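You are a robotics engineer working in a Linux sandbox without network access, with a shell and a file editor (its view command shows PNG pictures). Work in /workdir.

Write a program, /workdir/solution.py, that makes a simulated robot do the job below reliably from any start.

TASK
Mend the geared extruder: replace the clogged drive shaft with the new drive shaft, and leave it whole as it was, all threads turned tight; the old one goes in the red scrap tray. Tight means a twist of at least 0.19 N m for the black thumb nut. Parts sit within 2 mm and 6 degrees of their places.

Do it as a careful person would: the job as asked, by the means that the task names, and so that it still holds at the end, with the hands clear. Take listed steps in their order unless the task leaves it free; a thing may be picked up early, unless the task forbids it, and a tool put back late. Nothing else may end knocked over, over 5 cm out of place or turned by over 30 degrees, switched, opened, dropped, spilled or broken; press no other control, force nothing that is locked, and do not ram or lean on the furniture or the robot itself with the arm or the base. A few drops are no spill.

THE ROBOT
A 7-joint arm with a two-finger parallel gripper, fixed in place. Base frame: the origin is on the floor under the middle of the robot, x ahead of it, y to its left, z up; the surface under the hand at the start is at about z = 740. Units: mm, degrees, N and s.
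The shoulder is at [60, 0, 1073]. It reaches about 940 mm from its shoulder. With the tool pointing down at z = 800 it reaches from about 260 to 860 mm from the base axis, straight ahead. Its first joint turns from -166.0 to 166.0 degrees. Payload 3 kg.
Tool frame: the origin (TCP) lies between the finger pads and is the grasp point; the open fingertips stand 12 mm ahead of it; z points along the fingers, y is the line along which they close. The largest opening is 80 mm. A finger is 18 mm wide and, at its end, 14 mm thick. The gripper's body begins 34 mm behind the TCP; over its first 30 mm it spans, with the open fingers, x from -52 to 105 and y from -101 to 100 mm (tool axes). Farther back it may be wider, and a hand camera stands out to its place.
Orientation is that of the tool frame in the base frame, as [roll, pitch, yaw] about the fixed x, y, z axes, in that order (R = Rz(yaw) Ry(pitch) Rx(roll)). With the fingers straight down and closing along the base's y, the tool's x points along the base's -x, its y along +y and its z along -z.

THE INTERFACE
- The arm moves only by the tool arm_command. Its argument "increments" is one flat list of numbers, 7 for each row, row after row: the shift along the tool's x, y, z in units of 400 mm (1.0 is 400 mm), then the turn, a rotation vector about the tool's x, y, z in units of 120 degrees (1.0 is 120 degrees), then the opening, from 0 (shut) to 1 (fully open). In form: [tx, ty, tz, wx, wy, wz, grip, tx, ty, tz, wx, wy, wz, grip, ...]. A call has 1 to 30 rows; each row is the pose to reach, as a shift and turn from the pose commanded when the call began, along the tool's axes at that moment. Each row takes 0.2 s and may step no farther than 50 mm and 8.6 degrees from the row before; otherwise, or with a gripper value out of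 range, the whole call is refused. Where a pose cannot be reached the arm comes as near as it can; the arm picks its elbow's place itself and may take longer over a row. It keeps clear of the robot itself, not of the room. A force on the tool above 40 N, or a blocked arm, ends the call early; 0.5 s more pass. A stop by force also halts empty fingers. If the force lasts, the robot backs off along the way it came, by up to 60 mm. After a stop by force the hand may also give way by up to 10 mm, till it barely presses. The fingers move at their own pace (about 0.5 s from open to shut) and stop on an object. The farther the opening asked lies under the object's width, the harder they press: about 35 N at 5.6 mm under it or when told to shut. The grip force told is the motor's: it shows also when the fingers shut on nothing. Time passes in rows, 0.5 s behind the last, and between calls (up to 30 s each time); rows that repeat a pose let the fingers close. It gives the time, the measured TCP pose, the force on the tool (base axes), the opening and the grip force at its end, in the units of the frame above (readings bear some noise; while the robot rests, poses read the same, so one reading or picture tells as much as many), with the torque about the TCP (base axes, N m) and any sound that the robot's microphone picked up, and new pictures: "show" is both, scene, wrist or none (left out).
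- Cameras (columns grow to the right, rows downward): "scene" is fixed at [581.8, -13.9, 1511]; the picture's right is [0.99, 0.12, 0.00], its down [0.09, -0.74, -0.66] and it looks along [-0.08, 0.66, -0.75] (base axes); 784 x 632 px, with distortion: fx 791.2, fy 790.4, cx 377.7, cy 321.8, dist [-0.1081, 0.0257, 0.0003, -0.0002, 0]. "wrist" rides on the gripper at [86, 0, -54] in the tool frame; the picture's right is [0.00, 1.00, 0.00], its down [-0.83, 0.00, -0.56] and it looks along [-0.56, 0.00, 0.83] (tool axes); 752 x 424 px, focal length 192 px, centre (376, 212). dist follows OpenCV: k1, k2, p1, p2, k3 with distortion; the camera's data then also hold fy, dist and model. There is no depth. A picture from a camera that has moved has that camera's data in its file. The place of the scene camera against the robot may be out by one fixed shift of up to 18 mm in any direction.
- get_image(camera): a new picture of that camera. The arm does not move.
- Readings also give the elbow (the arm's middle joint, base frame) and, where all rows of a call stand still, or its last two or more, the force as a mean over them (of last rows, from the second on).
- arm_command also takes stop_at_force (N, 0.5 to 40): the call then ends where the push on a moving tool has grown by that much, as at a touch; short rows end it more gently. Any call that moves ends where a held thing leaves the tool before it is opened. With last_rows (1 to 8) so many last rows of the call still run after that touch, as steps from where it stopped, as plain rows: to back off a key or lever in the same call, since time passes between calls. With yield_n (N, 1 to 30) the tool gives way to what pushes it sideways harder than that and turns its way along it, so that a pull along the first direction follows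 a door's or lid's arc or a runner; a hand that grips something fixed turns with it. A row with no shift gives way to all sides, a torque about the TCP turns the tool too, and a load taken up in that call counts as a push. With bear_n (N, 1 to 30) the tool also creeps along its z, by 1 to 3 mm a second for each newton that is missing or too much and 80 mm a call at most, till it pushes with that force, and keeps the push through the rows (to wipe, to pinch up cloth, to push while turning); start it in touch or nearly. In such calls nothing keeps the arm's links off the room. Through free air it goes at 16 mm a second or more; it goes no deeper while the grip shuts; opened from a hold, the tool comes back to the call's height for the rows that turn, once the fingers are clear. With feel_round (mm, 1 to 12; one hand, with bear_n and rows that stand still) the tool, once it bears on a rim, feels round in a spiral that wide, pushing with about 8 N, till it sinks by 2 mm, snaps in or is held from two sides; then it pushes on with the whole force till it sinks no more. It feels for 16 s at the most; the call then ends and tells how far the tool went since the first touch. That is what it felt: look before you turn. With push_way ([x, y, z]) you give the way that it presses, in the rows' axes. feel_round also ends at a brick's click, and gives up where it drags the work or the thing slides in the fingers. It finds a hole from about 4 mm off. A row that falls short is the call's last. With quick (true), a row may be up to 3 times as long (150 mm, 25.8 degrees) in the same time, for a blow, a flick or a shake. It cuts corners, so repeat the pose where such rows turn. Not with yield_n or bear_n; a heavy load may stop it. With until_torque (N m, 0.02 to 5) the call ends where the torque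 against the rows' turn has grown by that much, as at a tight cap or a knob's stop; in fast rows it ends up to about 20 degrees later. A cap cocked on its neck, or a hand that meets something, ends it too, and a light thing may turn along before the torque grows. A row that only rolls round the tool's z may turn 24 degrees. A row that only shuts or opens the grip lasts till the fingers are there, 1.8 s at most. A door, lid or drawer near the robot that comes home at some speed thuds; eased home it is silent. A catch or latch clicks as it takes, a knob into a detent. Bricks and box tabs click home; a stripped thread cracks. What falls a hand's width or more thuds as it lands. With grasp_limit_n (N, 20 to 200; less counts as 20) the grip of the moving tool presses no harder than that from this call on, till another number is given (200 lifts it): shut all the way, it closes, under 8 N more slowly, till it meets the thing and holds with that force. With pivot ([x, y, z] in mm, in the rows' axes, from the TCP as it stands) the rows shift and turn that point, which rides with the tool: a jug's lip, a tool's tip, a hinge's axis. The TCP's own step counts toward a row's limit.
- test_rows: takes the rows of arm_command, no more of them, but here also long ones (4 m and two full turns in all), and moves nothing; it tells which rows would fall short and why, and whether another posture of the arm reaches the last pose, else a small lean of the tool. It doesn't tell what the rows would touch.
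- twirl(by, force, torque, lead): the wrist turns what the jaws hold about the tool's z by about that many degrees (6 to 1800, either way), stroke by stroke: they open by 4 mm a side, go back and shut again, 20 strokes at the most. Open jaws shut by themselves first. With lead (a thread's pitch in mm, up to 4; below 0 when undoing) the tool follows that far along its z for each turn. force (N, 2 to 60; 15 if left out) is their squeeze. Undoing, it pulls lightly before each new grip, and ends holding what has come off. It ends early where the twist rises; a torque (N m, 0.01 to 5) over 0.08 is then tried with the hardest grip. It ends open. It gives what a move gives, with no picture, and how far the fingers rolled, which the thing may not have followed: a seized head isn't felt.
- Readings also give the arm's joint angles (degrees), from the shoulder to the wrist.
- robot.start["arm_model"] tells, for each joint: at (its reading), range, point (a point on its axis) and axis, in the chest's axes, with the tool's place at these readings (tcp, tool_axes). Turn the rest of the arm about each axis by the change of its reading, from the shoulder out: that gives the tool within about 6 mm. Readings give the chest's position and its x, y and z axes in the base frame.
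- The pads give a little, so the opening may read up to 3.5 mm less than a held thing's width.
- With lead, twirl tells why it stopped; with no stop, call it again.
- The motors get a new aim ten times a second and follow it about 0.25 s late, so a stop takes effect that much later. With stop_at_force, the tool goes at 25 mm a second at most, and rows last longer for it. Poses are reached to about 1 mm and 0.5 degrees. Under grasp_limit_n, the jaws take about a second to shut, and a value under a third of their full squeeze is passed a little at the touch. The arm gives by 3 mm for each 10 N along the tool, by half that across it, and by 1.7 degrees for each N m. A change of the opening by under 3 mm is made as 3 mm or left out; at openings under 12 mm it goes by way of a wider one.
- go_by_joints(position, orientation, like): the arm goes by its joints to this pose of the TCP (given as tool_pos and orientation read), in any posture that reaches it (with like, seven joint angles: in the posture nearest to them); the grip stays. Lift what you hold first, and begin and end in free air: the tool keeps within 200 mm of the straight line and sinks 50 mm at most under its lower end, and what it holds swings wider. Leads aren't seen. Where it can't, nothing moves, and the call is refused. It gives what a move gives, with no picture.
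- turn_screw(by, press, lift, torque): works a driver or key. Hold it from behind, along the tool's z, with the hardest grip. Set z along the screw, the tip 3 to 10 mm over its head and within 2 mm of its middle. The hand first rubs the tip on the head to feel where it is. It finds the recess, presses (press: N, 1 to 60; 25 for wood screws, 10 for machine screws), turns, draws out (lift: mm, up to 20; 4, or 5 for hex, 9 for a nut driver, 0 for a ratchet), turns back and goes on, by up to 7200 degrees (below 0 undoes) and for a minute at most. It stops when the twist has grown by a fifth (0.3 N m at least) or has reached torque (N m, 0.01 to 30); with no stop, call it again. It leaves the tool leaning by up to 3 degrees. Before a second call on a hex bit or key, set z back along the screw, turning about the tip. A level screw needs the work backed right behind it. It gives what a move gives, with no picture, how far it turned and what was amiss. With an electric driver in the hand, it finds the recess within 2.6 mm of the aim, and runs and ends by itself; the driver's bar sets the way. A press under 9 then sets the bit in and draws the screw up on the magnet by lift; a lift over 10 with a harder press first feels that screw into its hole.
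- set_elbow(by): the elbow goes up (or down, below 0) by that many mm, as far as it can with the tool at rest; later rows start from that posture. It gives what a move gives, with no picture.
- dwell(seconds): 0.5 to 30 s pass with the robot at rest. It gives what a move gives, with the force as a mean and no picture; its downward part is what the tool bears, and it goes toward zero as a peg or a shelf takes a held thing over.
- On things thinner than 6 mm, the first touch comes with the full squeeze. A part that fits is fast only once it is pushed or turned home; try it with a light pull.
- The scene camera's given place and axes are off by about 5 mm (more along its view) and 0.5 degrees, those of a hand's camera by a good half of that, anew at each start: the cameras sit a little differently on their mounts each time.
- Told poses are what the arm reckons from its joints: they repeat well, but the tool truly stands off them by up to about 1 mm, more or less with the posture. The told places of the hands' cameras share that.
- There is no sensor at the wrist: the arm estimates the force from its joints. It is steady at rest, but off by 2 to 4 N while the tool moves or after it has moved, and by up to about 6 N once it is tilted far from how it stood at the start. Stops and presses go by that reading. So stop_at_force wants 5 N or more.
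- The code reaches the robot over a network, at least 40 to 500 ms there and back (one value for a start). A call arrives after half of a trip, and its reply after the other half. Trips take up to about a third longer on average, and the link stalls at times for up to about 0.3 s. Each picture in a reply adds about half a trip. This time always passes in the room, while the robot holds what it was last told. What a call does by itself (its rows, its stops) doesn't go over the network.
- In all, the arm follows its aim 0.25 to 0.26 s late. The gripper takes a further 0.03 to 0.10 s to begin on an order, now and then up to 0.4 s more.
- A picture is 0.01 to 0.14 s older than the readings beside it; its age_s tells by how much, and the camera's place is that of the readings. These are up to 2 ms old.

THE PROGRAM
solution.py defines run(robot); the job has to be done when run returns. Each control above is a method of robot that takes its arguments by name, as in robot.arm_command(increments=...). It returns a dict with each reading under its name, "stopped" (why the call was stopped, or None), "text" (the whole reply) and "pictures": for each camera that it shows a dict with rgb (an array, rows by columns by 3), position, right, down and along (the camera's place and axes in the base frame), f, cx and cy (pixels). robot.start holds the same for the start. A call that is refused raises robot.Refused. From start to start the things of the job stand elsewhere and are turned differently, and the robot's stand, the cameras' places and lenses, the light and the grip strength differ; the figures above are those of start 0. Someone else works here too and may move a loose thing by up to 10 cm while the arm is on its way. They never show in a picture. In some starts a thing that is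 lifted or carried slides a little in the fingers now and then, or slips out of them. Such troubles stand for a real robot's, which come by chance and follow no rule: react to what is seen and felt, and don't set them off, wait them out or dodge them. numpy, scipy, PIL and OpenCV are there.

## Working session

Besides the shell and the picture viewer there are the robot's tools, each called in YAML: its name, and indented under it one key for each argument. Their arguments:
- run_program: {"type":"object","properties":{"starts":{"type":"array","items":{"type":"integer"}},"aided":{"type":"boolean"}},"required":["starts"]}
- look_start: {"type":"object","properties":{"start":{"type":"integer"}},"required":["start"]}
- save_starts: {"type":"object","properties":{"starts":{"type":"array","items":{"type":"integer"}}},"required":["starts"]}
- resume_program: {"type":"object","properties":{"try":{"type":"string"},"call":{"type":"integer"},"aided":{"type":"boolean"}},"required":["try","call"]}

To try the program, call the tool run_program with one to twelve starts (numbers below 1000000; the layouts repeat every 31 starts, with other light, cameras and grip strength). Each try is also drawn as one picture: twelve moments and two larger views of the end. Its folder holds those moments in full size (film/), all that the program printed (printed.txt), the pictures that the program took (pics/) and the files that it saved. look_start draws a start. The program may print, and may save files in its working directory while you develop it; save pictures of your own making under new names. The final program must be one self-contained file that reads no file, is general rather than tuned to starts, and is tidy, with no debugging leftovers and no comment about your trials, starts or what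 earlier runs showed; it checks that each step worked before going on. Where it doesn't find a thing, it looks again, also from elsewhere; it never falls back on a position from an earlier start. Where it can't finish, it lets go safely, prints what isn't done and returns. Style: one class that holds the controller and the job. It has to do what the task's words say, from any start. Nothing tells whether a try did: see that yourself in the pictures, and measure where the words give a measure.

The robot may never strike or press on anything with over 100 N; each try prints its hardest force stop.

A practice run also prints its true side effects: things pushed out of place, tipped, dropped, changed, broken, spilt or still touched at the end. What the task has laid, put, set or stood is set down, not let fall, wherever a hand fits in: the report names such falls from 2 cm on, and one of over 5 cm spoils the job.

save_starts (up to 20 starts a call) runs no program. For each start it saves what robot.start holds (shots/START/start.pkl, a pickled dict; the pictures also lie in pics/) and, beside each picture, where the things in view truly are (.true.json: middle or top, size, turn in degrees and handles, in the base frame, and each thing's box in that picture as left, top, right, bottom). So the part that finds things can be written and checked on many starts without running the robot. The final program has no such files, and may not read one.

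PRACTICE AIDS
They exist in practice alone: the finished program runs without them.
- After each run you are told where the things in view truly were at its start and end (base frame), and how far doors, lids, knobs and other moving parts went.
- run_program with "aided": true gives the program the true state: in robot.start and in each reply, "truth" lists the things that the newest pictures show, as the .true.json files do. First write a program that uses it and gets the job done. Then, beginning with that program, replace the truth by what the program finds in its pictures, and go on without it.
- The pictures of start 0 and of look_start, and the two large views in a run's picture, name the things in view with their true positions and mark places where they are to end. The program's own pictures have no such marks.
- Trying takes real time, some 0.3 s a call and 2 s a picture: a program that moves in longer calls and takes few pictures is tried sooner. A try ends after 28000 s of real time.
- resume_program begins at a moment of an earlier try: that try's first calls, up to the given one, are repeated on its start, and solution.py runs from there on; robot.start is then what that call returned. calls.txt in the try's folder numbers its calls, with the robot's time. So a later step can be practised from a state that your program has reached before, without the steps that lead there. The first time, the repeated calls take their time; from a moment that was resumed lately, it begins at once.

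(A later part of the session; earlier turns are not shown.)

View /tmp/a.png

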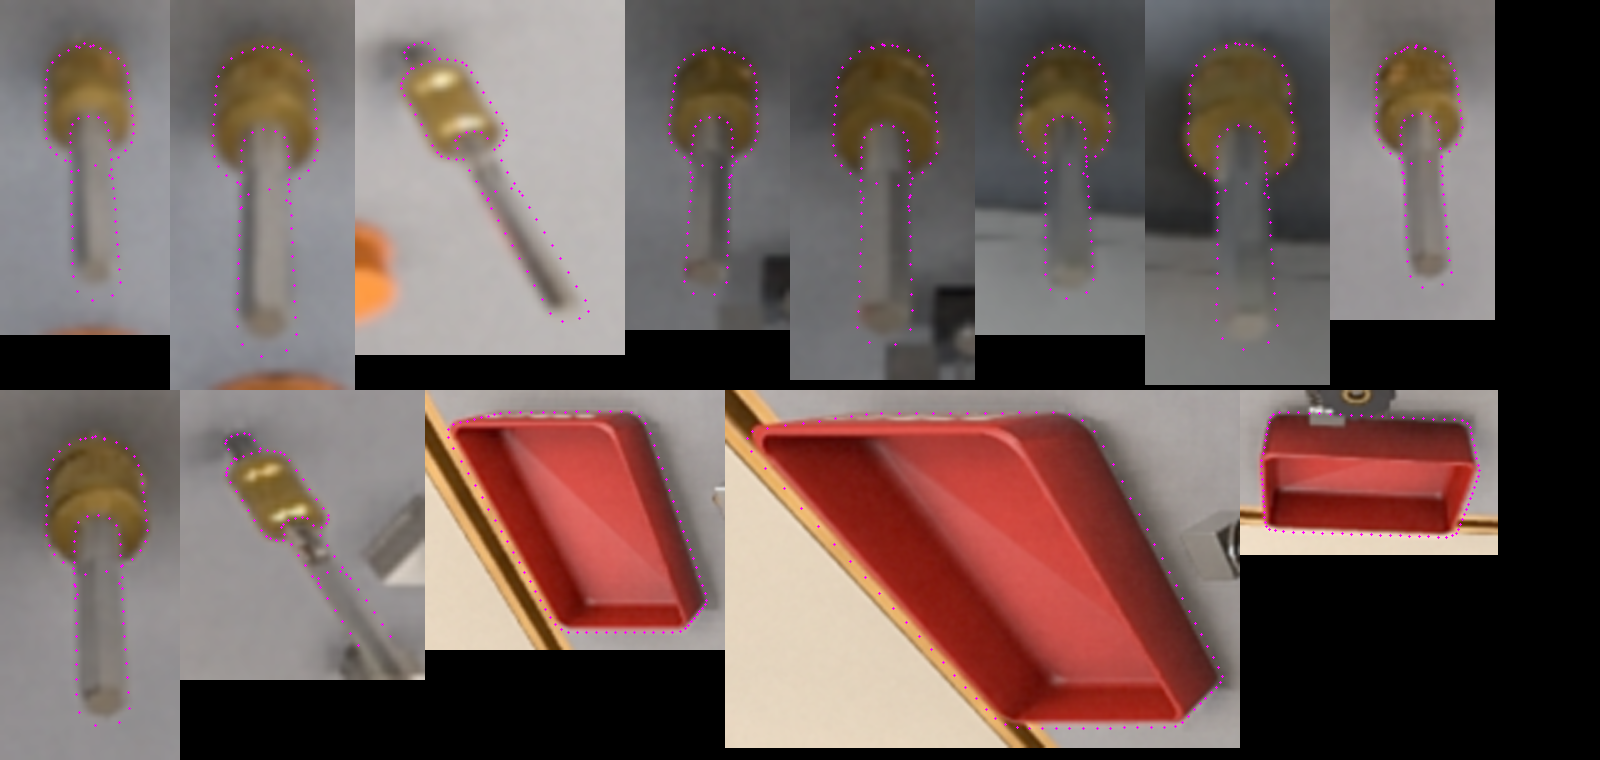

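```bash
cd /workdir; ls; ls src dev; cat src/a_geometry.py
```

```text
dev
mont.py
pics
runs
shots
solution.py
src
start0
tab.py
dev:
__pycache__
base.py
cal.pkl
geo.py
m1.py
m2.py
m3.py
m4.py
mast_exp.py
show.py
unhook_exp.py
vlib.py

src:
a_geometry.py
"""Replace the clogged drive shaft of the geared extruder.

Lengths are in mm and angles in degrees. Poses are 4 x 4 matrices in the base frame. The
extruder's own frame lies on the table under the drive shaft, with x toward the hot end and
y toward the motor. Each loose part's frame lies in the middle of its underside.
"""
import re
from types import SimpleNamespace

import cv2
import numpy as np
from numpy.linalg import inv, norm
from scipy.optimize import least_squares
from scipy.spatial.transform import Rotation

LIGHT, YELLOW, GREEN, RED = range(4)
UP = np.array([0.0, 0.0, 1.0])


# ---------------------------------------------------------------- poses

def shift(x=0.0, y=0.0, z=0.0):
    pose = np.eye(4)
    pose[:3, 3] = x, y, z
    return pose


def turn(x=0.0, y=0.0, z=0.0):
    """The pose that turns by this rotation vector."""
    pose = np.eye(4)
    pose[:3, :3] = Rotation.from_rotvec([x, y, z], degrees=True).as_matrix()
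    return pose


def apply(pose, points):
    return np.asarray(points, float) @ pose[:3, :3].T + pose[:3, 3]


def rotvec(pose):
    return Rotation.from_matrix(pose[:3, :3]).as_rotvec(degrees=True)


def bearing(vector):
    return np.degrees(np.arctan2(vector[1], vector[0]))


def wrap(angle, period=360.0):
    return (angle + period / 2) % period - period / 2


def lean(pose):
    """How far the pose's z axis leans from straight up."""
    return np.degrees(np.arccos(np.clip(pose[2, 2], -1, 1)))


# ---------------------------------------------------------------- shapes

def circle(radius, x=0.0, y=0.0, corners=20, start=0.0):
    angles = np.radians(start + np.arange(corners) * 360 / corners)
    return np.c_[x + radius * np.cos(angles), y + radius * np.sin(angles)]


def box(x0, x1, y0, y1, radius=0.0):
    """A rectangle's outline, anticlockwise, with rounded corners."""
    middles = [(x1 - radius, y1 - radius), (x0 + radius, y1 - radius),
               (x0 + radius, y0 + radius), (x1 - radius, y0 + radius)]
    if not radius:
        return np.array(middles, float)
    return np.vstack([circle(radius, x, y, 12, 90 * i)[:4] for i, (x, y) in enumerate(middles)])


def cogs(count, root, tip, profile, start=0.0):
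    """A toothed outline. The profile gives a tooth's corners as (part of a pitch, at the tip)."""
    corners = [(start + (i + at) * 360 / count, tip if out else root)
               for i in range(count) for at, out in profile]
    return np.vstack([circle(radius, corners=1, start=angle) for angle, radius in corners])


def sides(outline, spacing):
    """Points along an outline at z = 0, with the way it runs and its outward normal there."""
    rows = []
    for a, b in zip(outline, np.roll(outline, -1, 0)):
        count = max(1, round(norm(b - a) / spacing))
        x, y = (b - a) / norm(b - a)
        rows += [[*(a + (b - a) * (i + 0.5) / count), 0, x, y, 0, y, -x, 0] for i in range(count)]
    return np.array(rows)


def shape(edges=(), solids=(), skin=(), spots=()):
    """What is known of a thing's form.

    edges: rows of point, tangent, the normals of the two faces that meet there, colour channel,
        contrast (+1: more of the colour inside, -1: less, 0: either) and whether it is a marking
    solids: convex bodies, each as rows of outward normal and offset
    skin: points on the surface
    spots: rows of a point and the colour channel that shows there
    """
    return SimpleNamespace(edges=np.reshape(edges, (-1, 15)), solids=list(solids),
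                           skin=np.reshape(skin, (-1, 3)), spots=np.reshape(spots, (-1, 4)))


def edge_rows(points, tangents, first, second, *labels):
    columns = [np.broadcast_to(v, points.shape) for v in (points, tangents, first, second)]
    return np.hstack(columns + [np.tile(labels, (len(points), 1))])


def marking(outline, z, channel, contrast, facing=1, spacing=5.0):
    """An outline on a flat face that looks up (facing 1) or down (-1)."""
    at, way, out = np.split(sides(outline, spacing), 3, axis=1)
    return shape(edge_rows(at + z * UP, way, facing * UP, out, channel, contrast, 1))


def prism(outline, z0, z1, channel=None, contrast=0, spacing=6.0):
    """A convex body. With a channel, its silhouette is looked for in pictures."""
    at, way, out = np.split(sides(outline, spacing), 3, axis=1)
    normals = sides(outline, np.inf)[:, 6:]
    corners = np.c_[outline, np.zeros(len(outline))]
    planes = np.vstack([np.c_[normals, np.sum(normals * corners, 1)], [*UP, z1], [*-UP, -z0]])
    count = max(1, round((z1 - z0) / min(spacing, 4)))
    rim, middle = np.vstack([at, corners]), corners.mean(0)
    skin = [rim + z * UP for z in np.linspace(z0, z1, count // 3 + 2)]
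    skin += [middle + (at[::2] - middle) * part + z1 * UP for part in (0.2, 0.6)]
    edges = []
    if channel is not None:
        edges = [edge_rows(at + z * UP, way, side * UP, out, channel, contrast, 0)
                 for z, side in ((z0, -1), (z1, 1))]
        edges += [edge_rows(corners + z * UP, UP, np.roll(normals, 1, 0), normals, channel, contrast, 0)
                  for z in z0 + (np.arange(count) + 0.5) * (z1 - z0) / count]
    return shape(np.vstack(edges) if edges else (), [planes], np.vstack(skin))


def spots(channel, *points):
    return shape(spots=[[*point, channel] for point in points])


def join(*shapes):
    return shape(np.vstack([s.edges for s in shapes]), [body for s in shapes for body in s.solids],
                 np.vstack([s.skin for s in shapes]), np.vstack([s.spots for s in shapes]))


def placed(thing, pose):
    """The shape as it stands at a pose."""
    rotation = pose[:3, :3]
    edges, colours = thing.edges.copy(), thing.spots.copy()
    edges[:, :12] = (edges[:, :12].reshape(-1, 3) @ rotation.T).reshape(-1, 12)
    edges[:, :3] += pose[:3, 3]
    colours[:, :3] = apply(pose, colours[:, :3])
    solids = [np.c_[body[:, :3] @ rotation.T, body[:, 3] + body[:, :3] @ rotation.T @ pose[:3, 3]]
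              for body in thing.solids]
    return shape(edges, solids, apply(pose, thing.skin), colours)


def hidden(points, eye, solids):
    """Which points a solid hides from the eye."""
    result = np.zeros(len(points), bool)
    for body in solids:
        rate = (points - eye) @ body[:, :3].T
        reach = (body[:, 3] - 0.3 - body[:, :3] @ eye) / np.where(np.abs(rate) < 1e-9, 1e-9, rate)
        enters = np.where(rate <= -1e-9, reach, 0).max(1)
        leaves = np.where(rate > -1e-9, reach, 1).min(1)
        result |= enters < leaves
    return result


def gap(points, solids):
    """About how far the nearest point lies outside the nearest solid."""
    if not len(points):
        return np.inf
    return min((points @ body[:, :3].T - body[:, 3]).max(1).min() for body in solids)
```

```bash
cd /workdir; cat dev/vlib.py; cat dev/base.py; cat dev/m4.py; cat solution.py
```

```text
import sys,pickle,json,glob,os
exec(open('/workdir/src/a_geometry.py').read())
def hand(opening):
    h=opening/2
    fingers=[prism(box(-9,9,*sorted((s*h,s*(h+w)))),z0,z1) for s in(-1,1) for w,z0,z1 in((15,-4,12),(25,-34,-4))]
    return join(*fingers,prism(box(-32,32,-101,101),-110,-34))
class V:
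    mount=np.zeros(6)
    def view(s,pic,tool=None,opening=80):
        told=np.eye(4); told[:3,:3]=np.array([pic['right'],pic['down'],pic['along']]).T; told[:3,3]=pic['position']
        rgb=cv2.GaussianBlur(pic['rgb'].astype(np.float32),(0,0),0.6)
        logs=np.log(rgb+8); flat=logs[::4,::4].reshape(-1,3)
        logs-=np.median(flat-flat.mean(1,keepdims=True),0)
        r,g,b=cv2.split(logs)
        colours=cv2.merge([logs.max(2),np.clip(np.minimum(r,g)-b-np.maximum(g-r,0),0.1,0.7),np.clip(g-np.maximum(r,b),0.05,0.5),np.clip(r-np.maximum(g,b),0.35,1.0)])
        return SimpleNamespace(told=told,tool=tool,rgb=rgb,colours=colours,slopes={},focus=np.array([pic['f'],pic.get('fy',pic['f'])]),centre=np.array([pic['cx'],pic['cy']])-0.5,dist=pic.get('dist'),
            cover=placed(hand(opening),tool).solids if tool is not None else [])
    def camera(s,view,mount=None):
        if view.tool is None: return view.told
        mount=s.mount if mount is None else mount
        return shift(*view.tool[:3,:3]@mount[:3])@view.told@turn(*mount[3:])
    def project(s,view,points,mount=None):
        c=s.camera(view,mount); local=(points-c[:3,3])@c[:3,:3]
        xy=local[...,:2]/np.maximum(local[...,2:],1)
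        if view.dist is not None:
            r2=np.minimum((xy*xy).sum(-1,keepdims=True),1); xy=xy*(1+view.dist[0]*r2+view.dist[1]*r2*r2)
        return xy*view.focus+view.centre
    def outline(s,thing,pose,view,behind=()):
        t=placed(thing,pose); e=t.edges; eye=s.camera(view)[:3,3]
        ray=eye-e[:,:3]; first=(ray*e[:,6:9]).sum(1)>0; second=(ray*e[:,9:12]).sum(1)>0
        e=e[np.where(e[:,14]>0,first,first!=second)]
        e=e[~hidden(e[:,:3],eye,[*t.solids,*view.cover,*behind])]
        at=s.project(view,e[:,:3]); along=s.project(view,e[:,:3]+0.1*e[:,3:6])-at
        out=s.project(view,e[:,:3]+0.1*(e[:,9:12]+e[:,6:9]*(1-e[:,14:])))-at
        n=along[:,::-1]*[1,-1]; n*=np.sign((n*out).sum(1,keepdims=True))/np.maximum(norm(n,axis=1,keepdims=True),1e-9)
        return e[:,:3],n,e[:,12].astype(int),e[:,13]
    def slope(s,view,blur):
        if blur not in view.slopes:
            sm=cv2.GaussianBlur(view.colours,(0,0),blur)
            g=np.stack([np.gradient(sm,axis=1),np.gradient(sm,axis=0)],-1)
            g/=np.sqrt((g*g).sum(-1,keepdims=True)+(0.04/(blur+0.5))**2)
            g[[0,-1]]=0; g[:,[0,-1]]=0
            view.slopes[blur]=g
        return view.slopes[blur]
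    def agreement(s,view,at,normals,channels,contrast,blur):
        g=s.slope(view,blur); u,v=np.moveaxis(np.clip(np.rint(at),0,np.array(g.shape[1::-1])-1).astype(int),-1,0)
        c=-(g[v,u,channels]*normals).sum(-1)
        return np.where(contrast==0,np.abs(c),np.maximum(c*contrast,0))**4
    def matches(s,thing,pose,view,reach,behind=()):
        P,n,ch,con=s.outline(thing,pose,view,behind)
        steps=np.arange(-reach-1,reach+1.01,0.5)
        at=s.project(view,P)[None]+steps[:,None,None]*n
        prof=cv2.remap(view.rgb,at.astype(np.float32),None,cv2.INTER_CUBIC,borderMode=cv2.BORDER_REPLICATE)
        rise=norm(prof[2:]-prof[:-2],axis=2); agree=s.agreement(view,at[1:-1],n,ch,con,0.7)
        peak=(rise[1:-1]>=rise[2:])&(rise[1:-1]>rise[:-2])
        worth=peak*agree[1:-1]*np.sqrt(rise[1:-1])*np.exp(-0.5*(steps[2:-2,None]/reach)**2)
        k=worth.argmax(0)+1; i=np.arange(len(P)); a,b,c=rise[k-1,i],rise[k,i],rise[k+1,i]
        off=steps[k+1]+0.25*(a-c)/np.minimum(a-2*b+c,-1e-6)
        good=(worth.max(0)>0)&(agree[k,i]>0.15)
        return apply(inv(pose),P[good]),n[good],(s.project(view,P)+off[:,None]*n)[good],agree[k,i][good],len(P)
    def fit(s,thing,pose,views,slack,reaches=(4,2.5,1.5),mount_slack=(0,)*6,axes=None):
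        axes=shift(*pose[:3,3]) if axes is None else axes
        slack=np.array([*slack,*mount_slack],float); free=slack>0; base=s.mount.copy(); start=pose
        def unpack(x):
            v=np.zeros(12); v[free]=x*slack[free]
            return axes@shift(*v[:3])@turn(*v[3:6])@inv(axes)@start,base+v[6:]
        x=np.zeros(free.sum())
        for reach in reaches:
            found=[(v,*s.matches(thing,pose,v,reach)) for v in views]
            def misses(x):
                T,m=unpack(x)
                return np.concatenate([w*((s.project(v,apply(T,P),m)-q)*n).sum(1) for v,P,n,q,w,_ in found]+[0.3*x])
            x=least_squares(misses,x,loss='cauchy',f_scale=reach/4,max_nfev=15).x
            pose,s.mount=unpack(x)
        r=misses(x)[:-len(x)]; w=np.concatenate([f[4] for f in found])
        s.rms=np.median(np.abs(r/w)); s.score=(w*np.exp(-0.5*(r/w/0.7)**2)).sum()/sum(f[5] for f in found)
        return pose
def load(s,f):
    d=pickle.load(open(f,'rb')); T=np.eye(4); T[:3,:3]=d['R']; T[:3,3]=d['p']
    v=s.view(d['pic'],T,d['opening']); v.truth=d['truth']; v.raw=d['pic']['rgb']; return v
def draw(s,items,view,scale=4,pad=15):
    pts=[(s.project(view,s.outline(t,T,view)[0])) for t,T in items]; A=np.vstack(pts)
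    lo=np.maximum(A.min(0).astype(int)-pad,0); hi=np.minimum(A.max(0).astype(int)+pad,view.rgb.shape[1::-1])
    im=cv2.resize((255*(view.rgb[lo[1]:hi[1],lo[0]:hi[0]].clip(0,255)/255)**.75).astype('u1'),None,fx=scale,fy=scale,interpolation=cv2.INTER_CUBIC)
    for p in (A-lo+.5)*scale-.5: cv2.circle(im,tuple(np.rint(p).astype(int)),1,(255,0,255),-1)
    return im
def sheet(ims,out='/tmp/a.png',W=1600):
    rows=[];row=[];w=0
    for im in ims:
        im=im[:,:W]
        if w+im.shape[1]>W and row: rows.append(row);row=[];w=0
        row.append(im);w+=im.shape[1]
    rows.append(row); R=[]
    for row in rows:
        h=max(i.shape[0] for i in row); r=np.hstack([cv2.copyMakeBorder(i,0,h-i.shape[0],0,0,0) for i in row]); R.append(cv2.copyMakeBorder(r,0,0,0,W-r.shape[1],0))
    cv2.imwrite(out,np.vstack(R)[...,::-1])
import numpy as np, pickle
from scipy.spatial.transform import Rotation as Rot
def rz(d): return Rot.from_euler('z',d,degrees=True).as_matrix()
DOWN=np.diag([-1.,1.,-1.])
class B:
    def __init__(s,robot):
        s.r=robot; s.last=robot.start; s.grip=robot.start['opening']/80; s.n=0; s.T={}
        s.upd(robot.start); s.sync()
    def upd(s,o):
        s.last=o
        s.p=np.array(o['tool_pos'],float); s.R=Rot.from_euler('xyz',o['orientation'],degrees=True).as_matrix()
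        if o.get('truth'):
            tr=o['truth']; s.truth=tr
    def sync(s): s.cp=s.p.copy(); s.cR=s.R.copy()
    def log(s,tag,o):
        print(f"[{tag}] t={o['time_s']} p={o['tool_pos']} o={o['orientation']} F={o['contact_force']} T={o['wrist_torque']} open={o['opening']} gf={o['gripper_force']} q7={o['joint angles'][6]} stop={str(o['stopped'])[:70]}")
        ex=[l for l in o['text'].split('\n') if l.split(':')[0] not in('time_s','tool_pos','orientation','contact_force','wrist_torque','opening','gripper_force','joint angles','elbow','chest position','chest axes','pictures','truth') and not l.startswith(('joints allow','stopped in row','mean force'))]
        if ex: print('    ',' | '.join(ex)[:700])
    def go(s,p=None,R=None,grip=None,step=40,ang=8,hold=1,tag='go',**kw):
        p=s.cp if p is None else np.array(p,float); R=s.cR if R is None else R
        if grip is not None: s.grip=grip/80
        while True:
            d=s.cR.T@(p-s.cp); w=Rot.from_matrix(s.cR.T@R).as_rotvec(degrees=True)
            n=max(1,int(np.ceil(max(np.linalg.norm(d)/step,np.linalg.norm(w)/ang))))
            m=min(n,30-hold)
            rows=[[*(d*i/n/400),*(w*i/n/120),s.grip] for i in range(1,m+1)]
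            if m==n: rows+=[rows[-1]]*hold
            o=s.r.arm_command(increments=[float(x) for r in rows for x in r],**kw)
            s.upd(o); s.log(tag,o)
            if o['stopped']: s.sync(); return o
            s.cp=s.cp+s.cR@(d*m/n); s.cR=s.cR@Rot.from_rotvec(w*m/n,degrees=True).as_matrix()
            if m==n: return o
    def call(s,name,**kw):
        o=getattr(s.r,name)(**kw); s.upd(o); s.log(name+str(kw),o); s.sync(); return o
    def pic(s,name,cam='wrist'):
        o=s.r.get_image(camera=cam); 
        p=o['pictures'][cam]
        pickle.dump(dict(pic=p,p=s.p,R=s.R,truth=o.get('truth'),opening=s.last['opening']),open(f'{name}.pkl','wb'))
        if o.get('truth'): s.truth=o['truth']
        return p
    def tru(s,*names):
        for t in s.truth:
            if any(n in t['name'] for n in names): print('      truth',t['name'],t.get('centre'),t['yaw'],t.get('tilt'),t.get('foot_top_z'))
    def find(s,name):
        return [t for t in s.truth if name in t['name']]
from vlib import *
import m1,m2
G={'hr': 5.86, 'hR': 19.35, 'disc': 11.4, 'hub': 11.0, 'hubz': 25, 'sx': 61.5, 'ro': 5, 'ri': 3.2, 'nz': 14.8, 'cw': 15.9, 'cl': 76, 'cr': 9, 'px': 84.5, 'py0': -44.3, 'py1': 69.4, 'pz': 7.4, 'cz': 46.8, 'nz0': 55.4}
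M=m1.model(G); M=join(shape(solids=M.solids),*[shape(p.edges) for p in m2.pieces(G).values()])
def parts(g):
    return dict(hob=prism(circle(g['hob'],corners=24),g['h0'],g['h1'],YELLOW,1,spacing=3),tip=prism(circle(g['tip'],corners=12),0,g['h0'],LIGHT,0,spacing=3),rod=prism(circle(g['rod'],corners=12),g['h1'],g['top'],LIGHT,0,spacing=3),
     tray=prism(box(-g['tx'],g['tx'],-g['ty'],g['ty'],g['tr']),0,g['tz'],RED,1))
g=dict(h0=10,h1=28,tip=4,hob=9,rod=3.8,top=68,tx=39,ty=59,tz=27,tr=8)
USE=dict(h0='hob',h1='hob',hob='hob',tip='tip',rod='rod',top='rod',tx='tray',ty='tray',tz='tray',tr='tray')
D=[];cal={}
for st in (0,1,13,16,23):
    s=V(); s.mount=np.zeros(6); d=f'/workdir/runs/017_start{st}'; fr=pickle.load(open(d+'/frame.pkl','rb'))
    vs={n:load(s,f'{d}/{n}.pkl') for n in('o0','o1','c0','c1','c2','c3','n0','n1','f0')}
    T=shift(fr['C'][0],fr['C'][1],740)@turn(z=fr['yaw'])
    T=s.fit(M,T,[vs[n] for n in('o1','c0','c1','c2','c3')],(5,5,0,0,0,3),(8,5,3,2,1.5),(3,3,3,.5,.5,.5))
    print(T[:3,3].round(2),bearing(T[:2,0]).round(2),s.mount.round(2),s.rms.round(2),s.score.round(2))
    T=s.fit(M,T,[vs[n] for n in('o0','o1','c0','c1','c2','c3','n0')],(5,5,0,0,0,3),(3,2,1.5),(3,3,3,.5,.5,.5))
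    print(T[:3,3].round(2),bearing(T[:2,0]).round(2),s.mount.round(2),s.rms.round(2),s.score.round(2)); cal[st]=(s.mount,T)
    n=[t for t in fr['truth'] if 'new' in t['name']][0]; P=shift(*n['centre'][:2],740)
    n=[t for t in fr['truth'] if 'tray' in t['name']][0]; Q=shift(*n['top'][:2],740)@turn(z=n['yaw'])
    sv=[vs[n] for n in {0:('o0','o1','c0','c1','n0','n1','f0'),1:('o0','o1','c0','c2','n0','n1'),13:('n0','n1','c1','c2'),16:('o0','o1','c0','c1','n0','n1','f0'),23:('n0','c2','c1')}[st]]
    D.append([s,sv,P,[vs[n] for n in('o0','o1','c0','c3')],Q,P.copy(),Q.copy()])
pickle.dump(cal,open('/workdir/dev/cal.pkl','wb'))
for it in range(4):
    p=parts(g); sh=join(p['hob'],p['tip'],p['rod'])
    for k,pc in USE.items():
        w=2 if k not in('hob','tip','rod') else .6
        xs=g[k]+np.linspace(-w,w,17); f=[]
        for x in xs:
            pp=parts({**g,k:x}); th=shape(pp[pc].edges,[b for kk,q in pp.items() if kk not in(pc,'tray') and pc!='tray' for b in q.solids])
            f.append(sum(m2.strength(d[0],th,d[4 if pc=='tray' else 2],v,[]) for d in D for v in d[3 if pc=='tray' else 1]))
        f=np.array(f); wt=np.maximum(f-(f.max()-.12*np.ptp(f)),0); g[k]=round(float((xs*wt).sum()/wt.sum()),2)
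    print(g); p=parts(g); sh=join(p['hob'],p['tip'],p['rod'])
    for d in D:
        d[2]=d[0].fit(sh,d[2],d[1],(3,3,0,0,0,0)); a=d[0].score; d[4]=d[0].fit(p['tray'],d[4],d[3],(3,3,0,0,0,3))
        if it==3: print((d[2]-d[5])[:3,3].round(2),a.round(2),(d[4]-d[6])[:3,3].round(2),d[0].score.round(2))
sheet([draw(d[0],[(sh,d[2])],v,5,8) for d in (D[0],D[3]) for v in d[1][2:]])
import sys; sys.path.insert(0,'/workdir/dev')
from base import *
def run(robot):
    b=B(robot); M=robot.start['arm_model']
    def fk(q):
        T=np.eye(4); out=[]
        for a,p,ax,qq in zip(M['at'],M['point'],M['axis'],q):
            out.append((T[:3,:3]@p+T[:3,3]+[0,0,1073],T[:3,:3]@ax))
            R=Rot.from_rotvec(np.array(ax)/np.linalg.norm(ax)*(qq-a),degrees=True).as_matrix(); S=np.eye(4); S[:3,:3]=R; S[:3,3]=p-R@p; T=T@S
        return out
    def side(q):
        p,a=fk(q)[4]; n=np.array([a[1],-a[0]])/np.hypot(*a[:2]); return round(float((p[:2]-[-167,172])@n))
    b.log=lambda tag,o: print(tag[:5],np.round(o['tool_pos']).astype(int),np.round(o['joint angles']).astype(int),np.round(o['elbow']).astype(int),side(o['joint angles']),[l[-60:] for l in o['text'].split('\n') if l.startswith('out of')])
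    b.log('start',robot.start)
    p=b.p.copy(); az=np.degrees(np.arctan2(p[1],p[0]-60)); r=np.hypot(p[1],p[0]-60)
    def gj(a,r,z,like):
        try:
            b.call('go_by_joints',position=[60+r*np.cos(np.radians(a)),r*np.sin(np.radians(a)),z],orientation=[float(x) for x in Rot.from_matrix(rz(a)@DOWN).as_euler('xyz',degrees=True)],like=[float(x) for x in like]); return True
        except robot.Refused: print('refused',a,r,z); return False
    for d in (20,35,50,65):
        a=az+d; q1=min(a,160)
        if gj(a,400,1100,[q1,-30,a-q1,140,0,65,0]): break
    P=lambda a,r,z:[60+r*np.cos(np.radians(a)),r*np.sin(np.radians(a)),z]
    a=180
    b.go(P(170,400,1100),rz(170)@DOWN)
    for r,z in((400,1100),(380,1250),(300,1350),(200,1380),(130,1380),(90,1380)):
        b.go(P(a,r,z),rz(a)@DOWN)
    for a in (160,140,120,100,80): b.go(P(a,90,1380),rz(a)@DOWN)
    for r,z in((200,1380),(300,1300),(400,1100)): b.go(P(a,r,z),rz(a)@DOWN)
    return
    R0=rz(90)@DOWN
    b.go([100,550,1050],R0)
    b.go([0,690,950],R0)
    b.go([-220,690,860],R0)
    b.go([-220,490,860],R0)
    b.go([0,690,860],R0)
```

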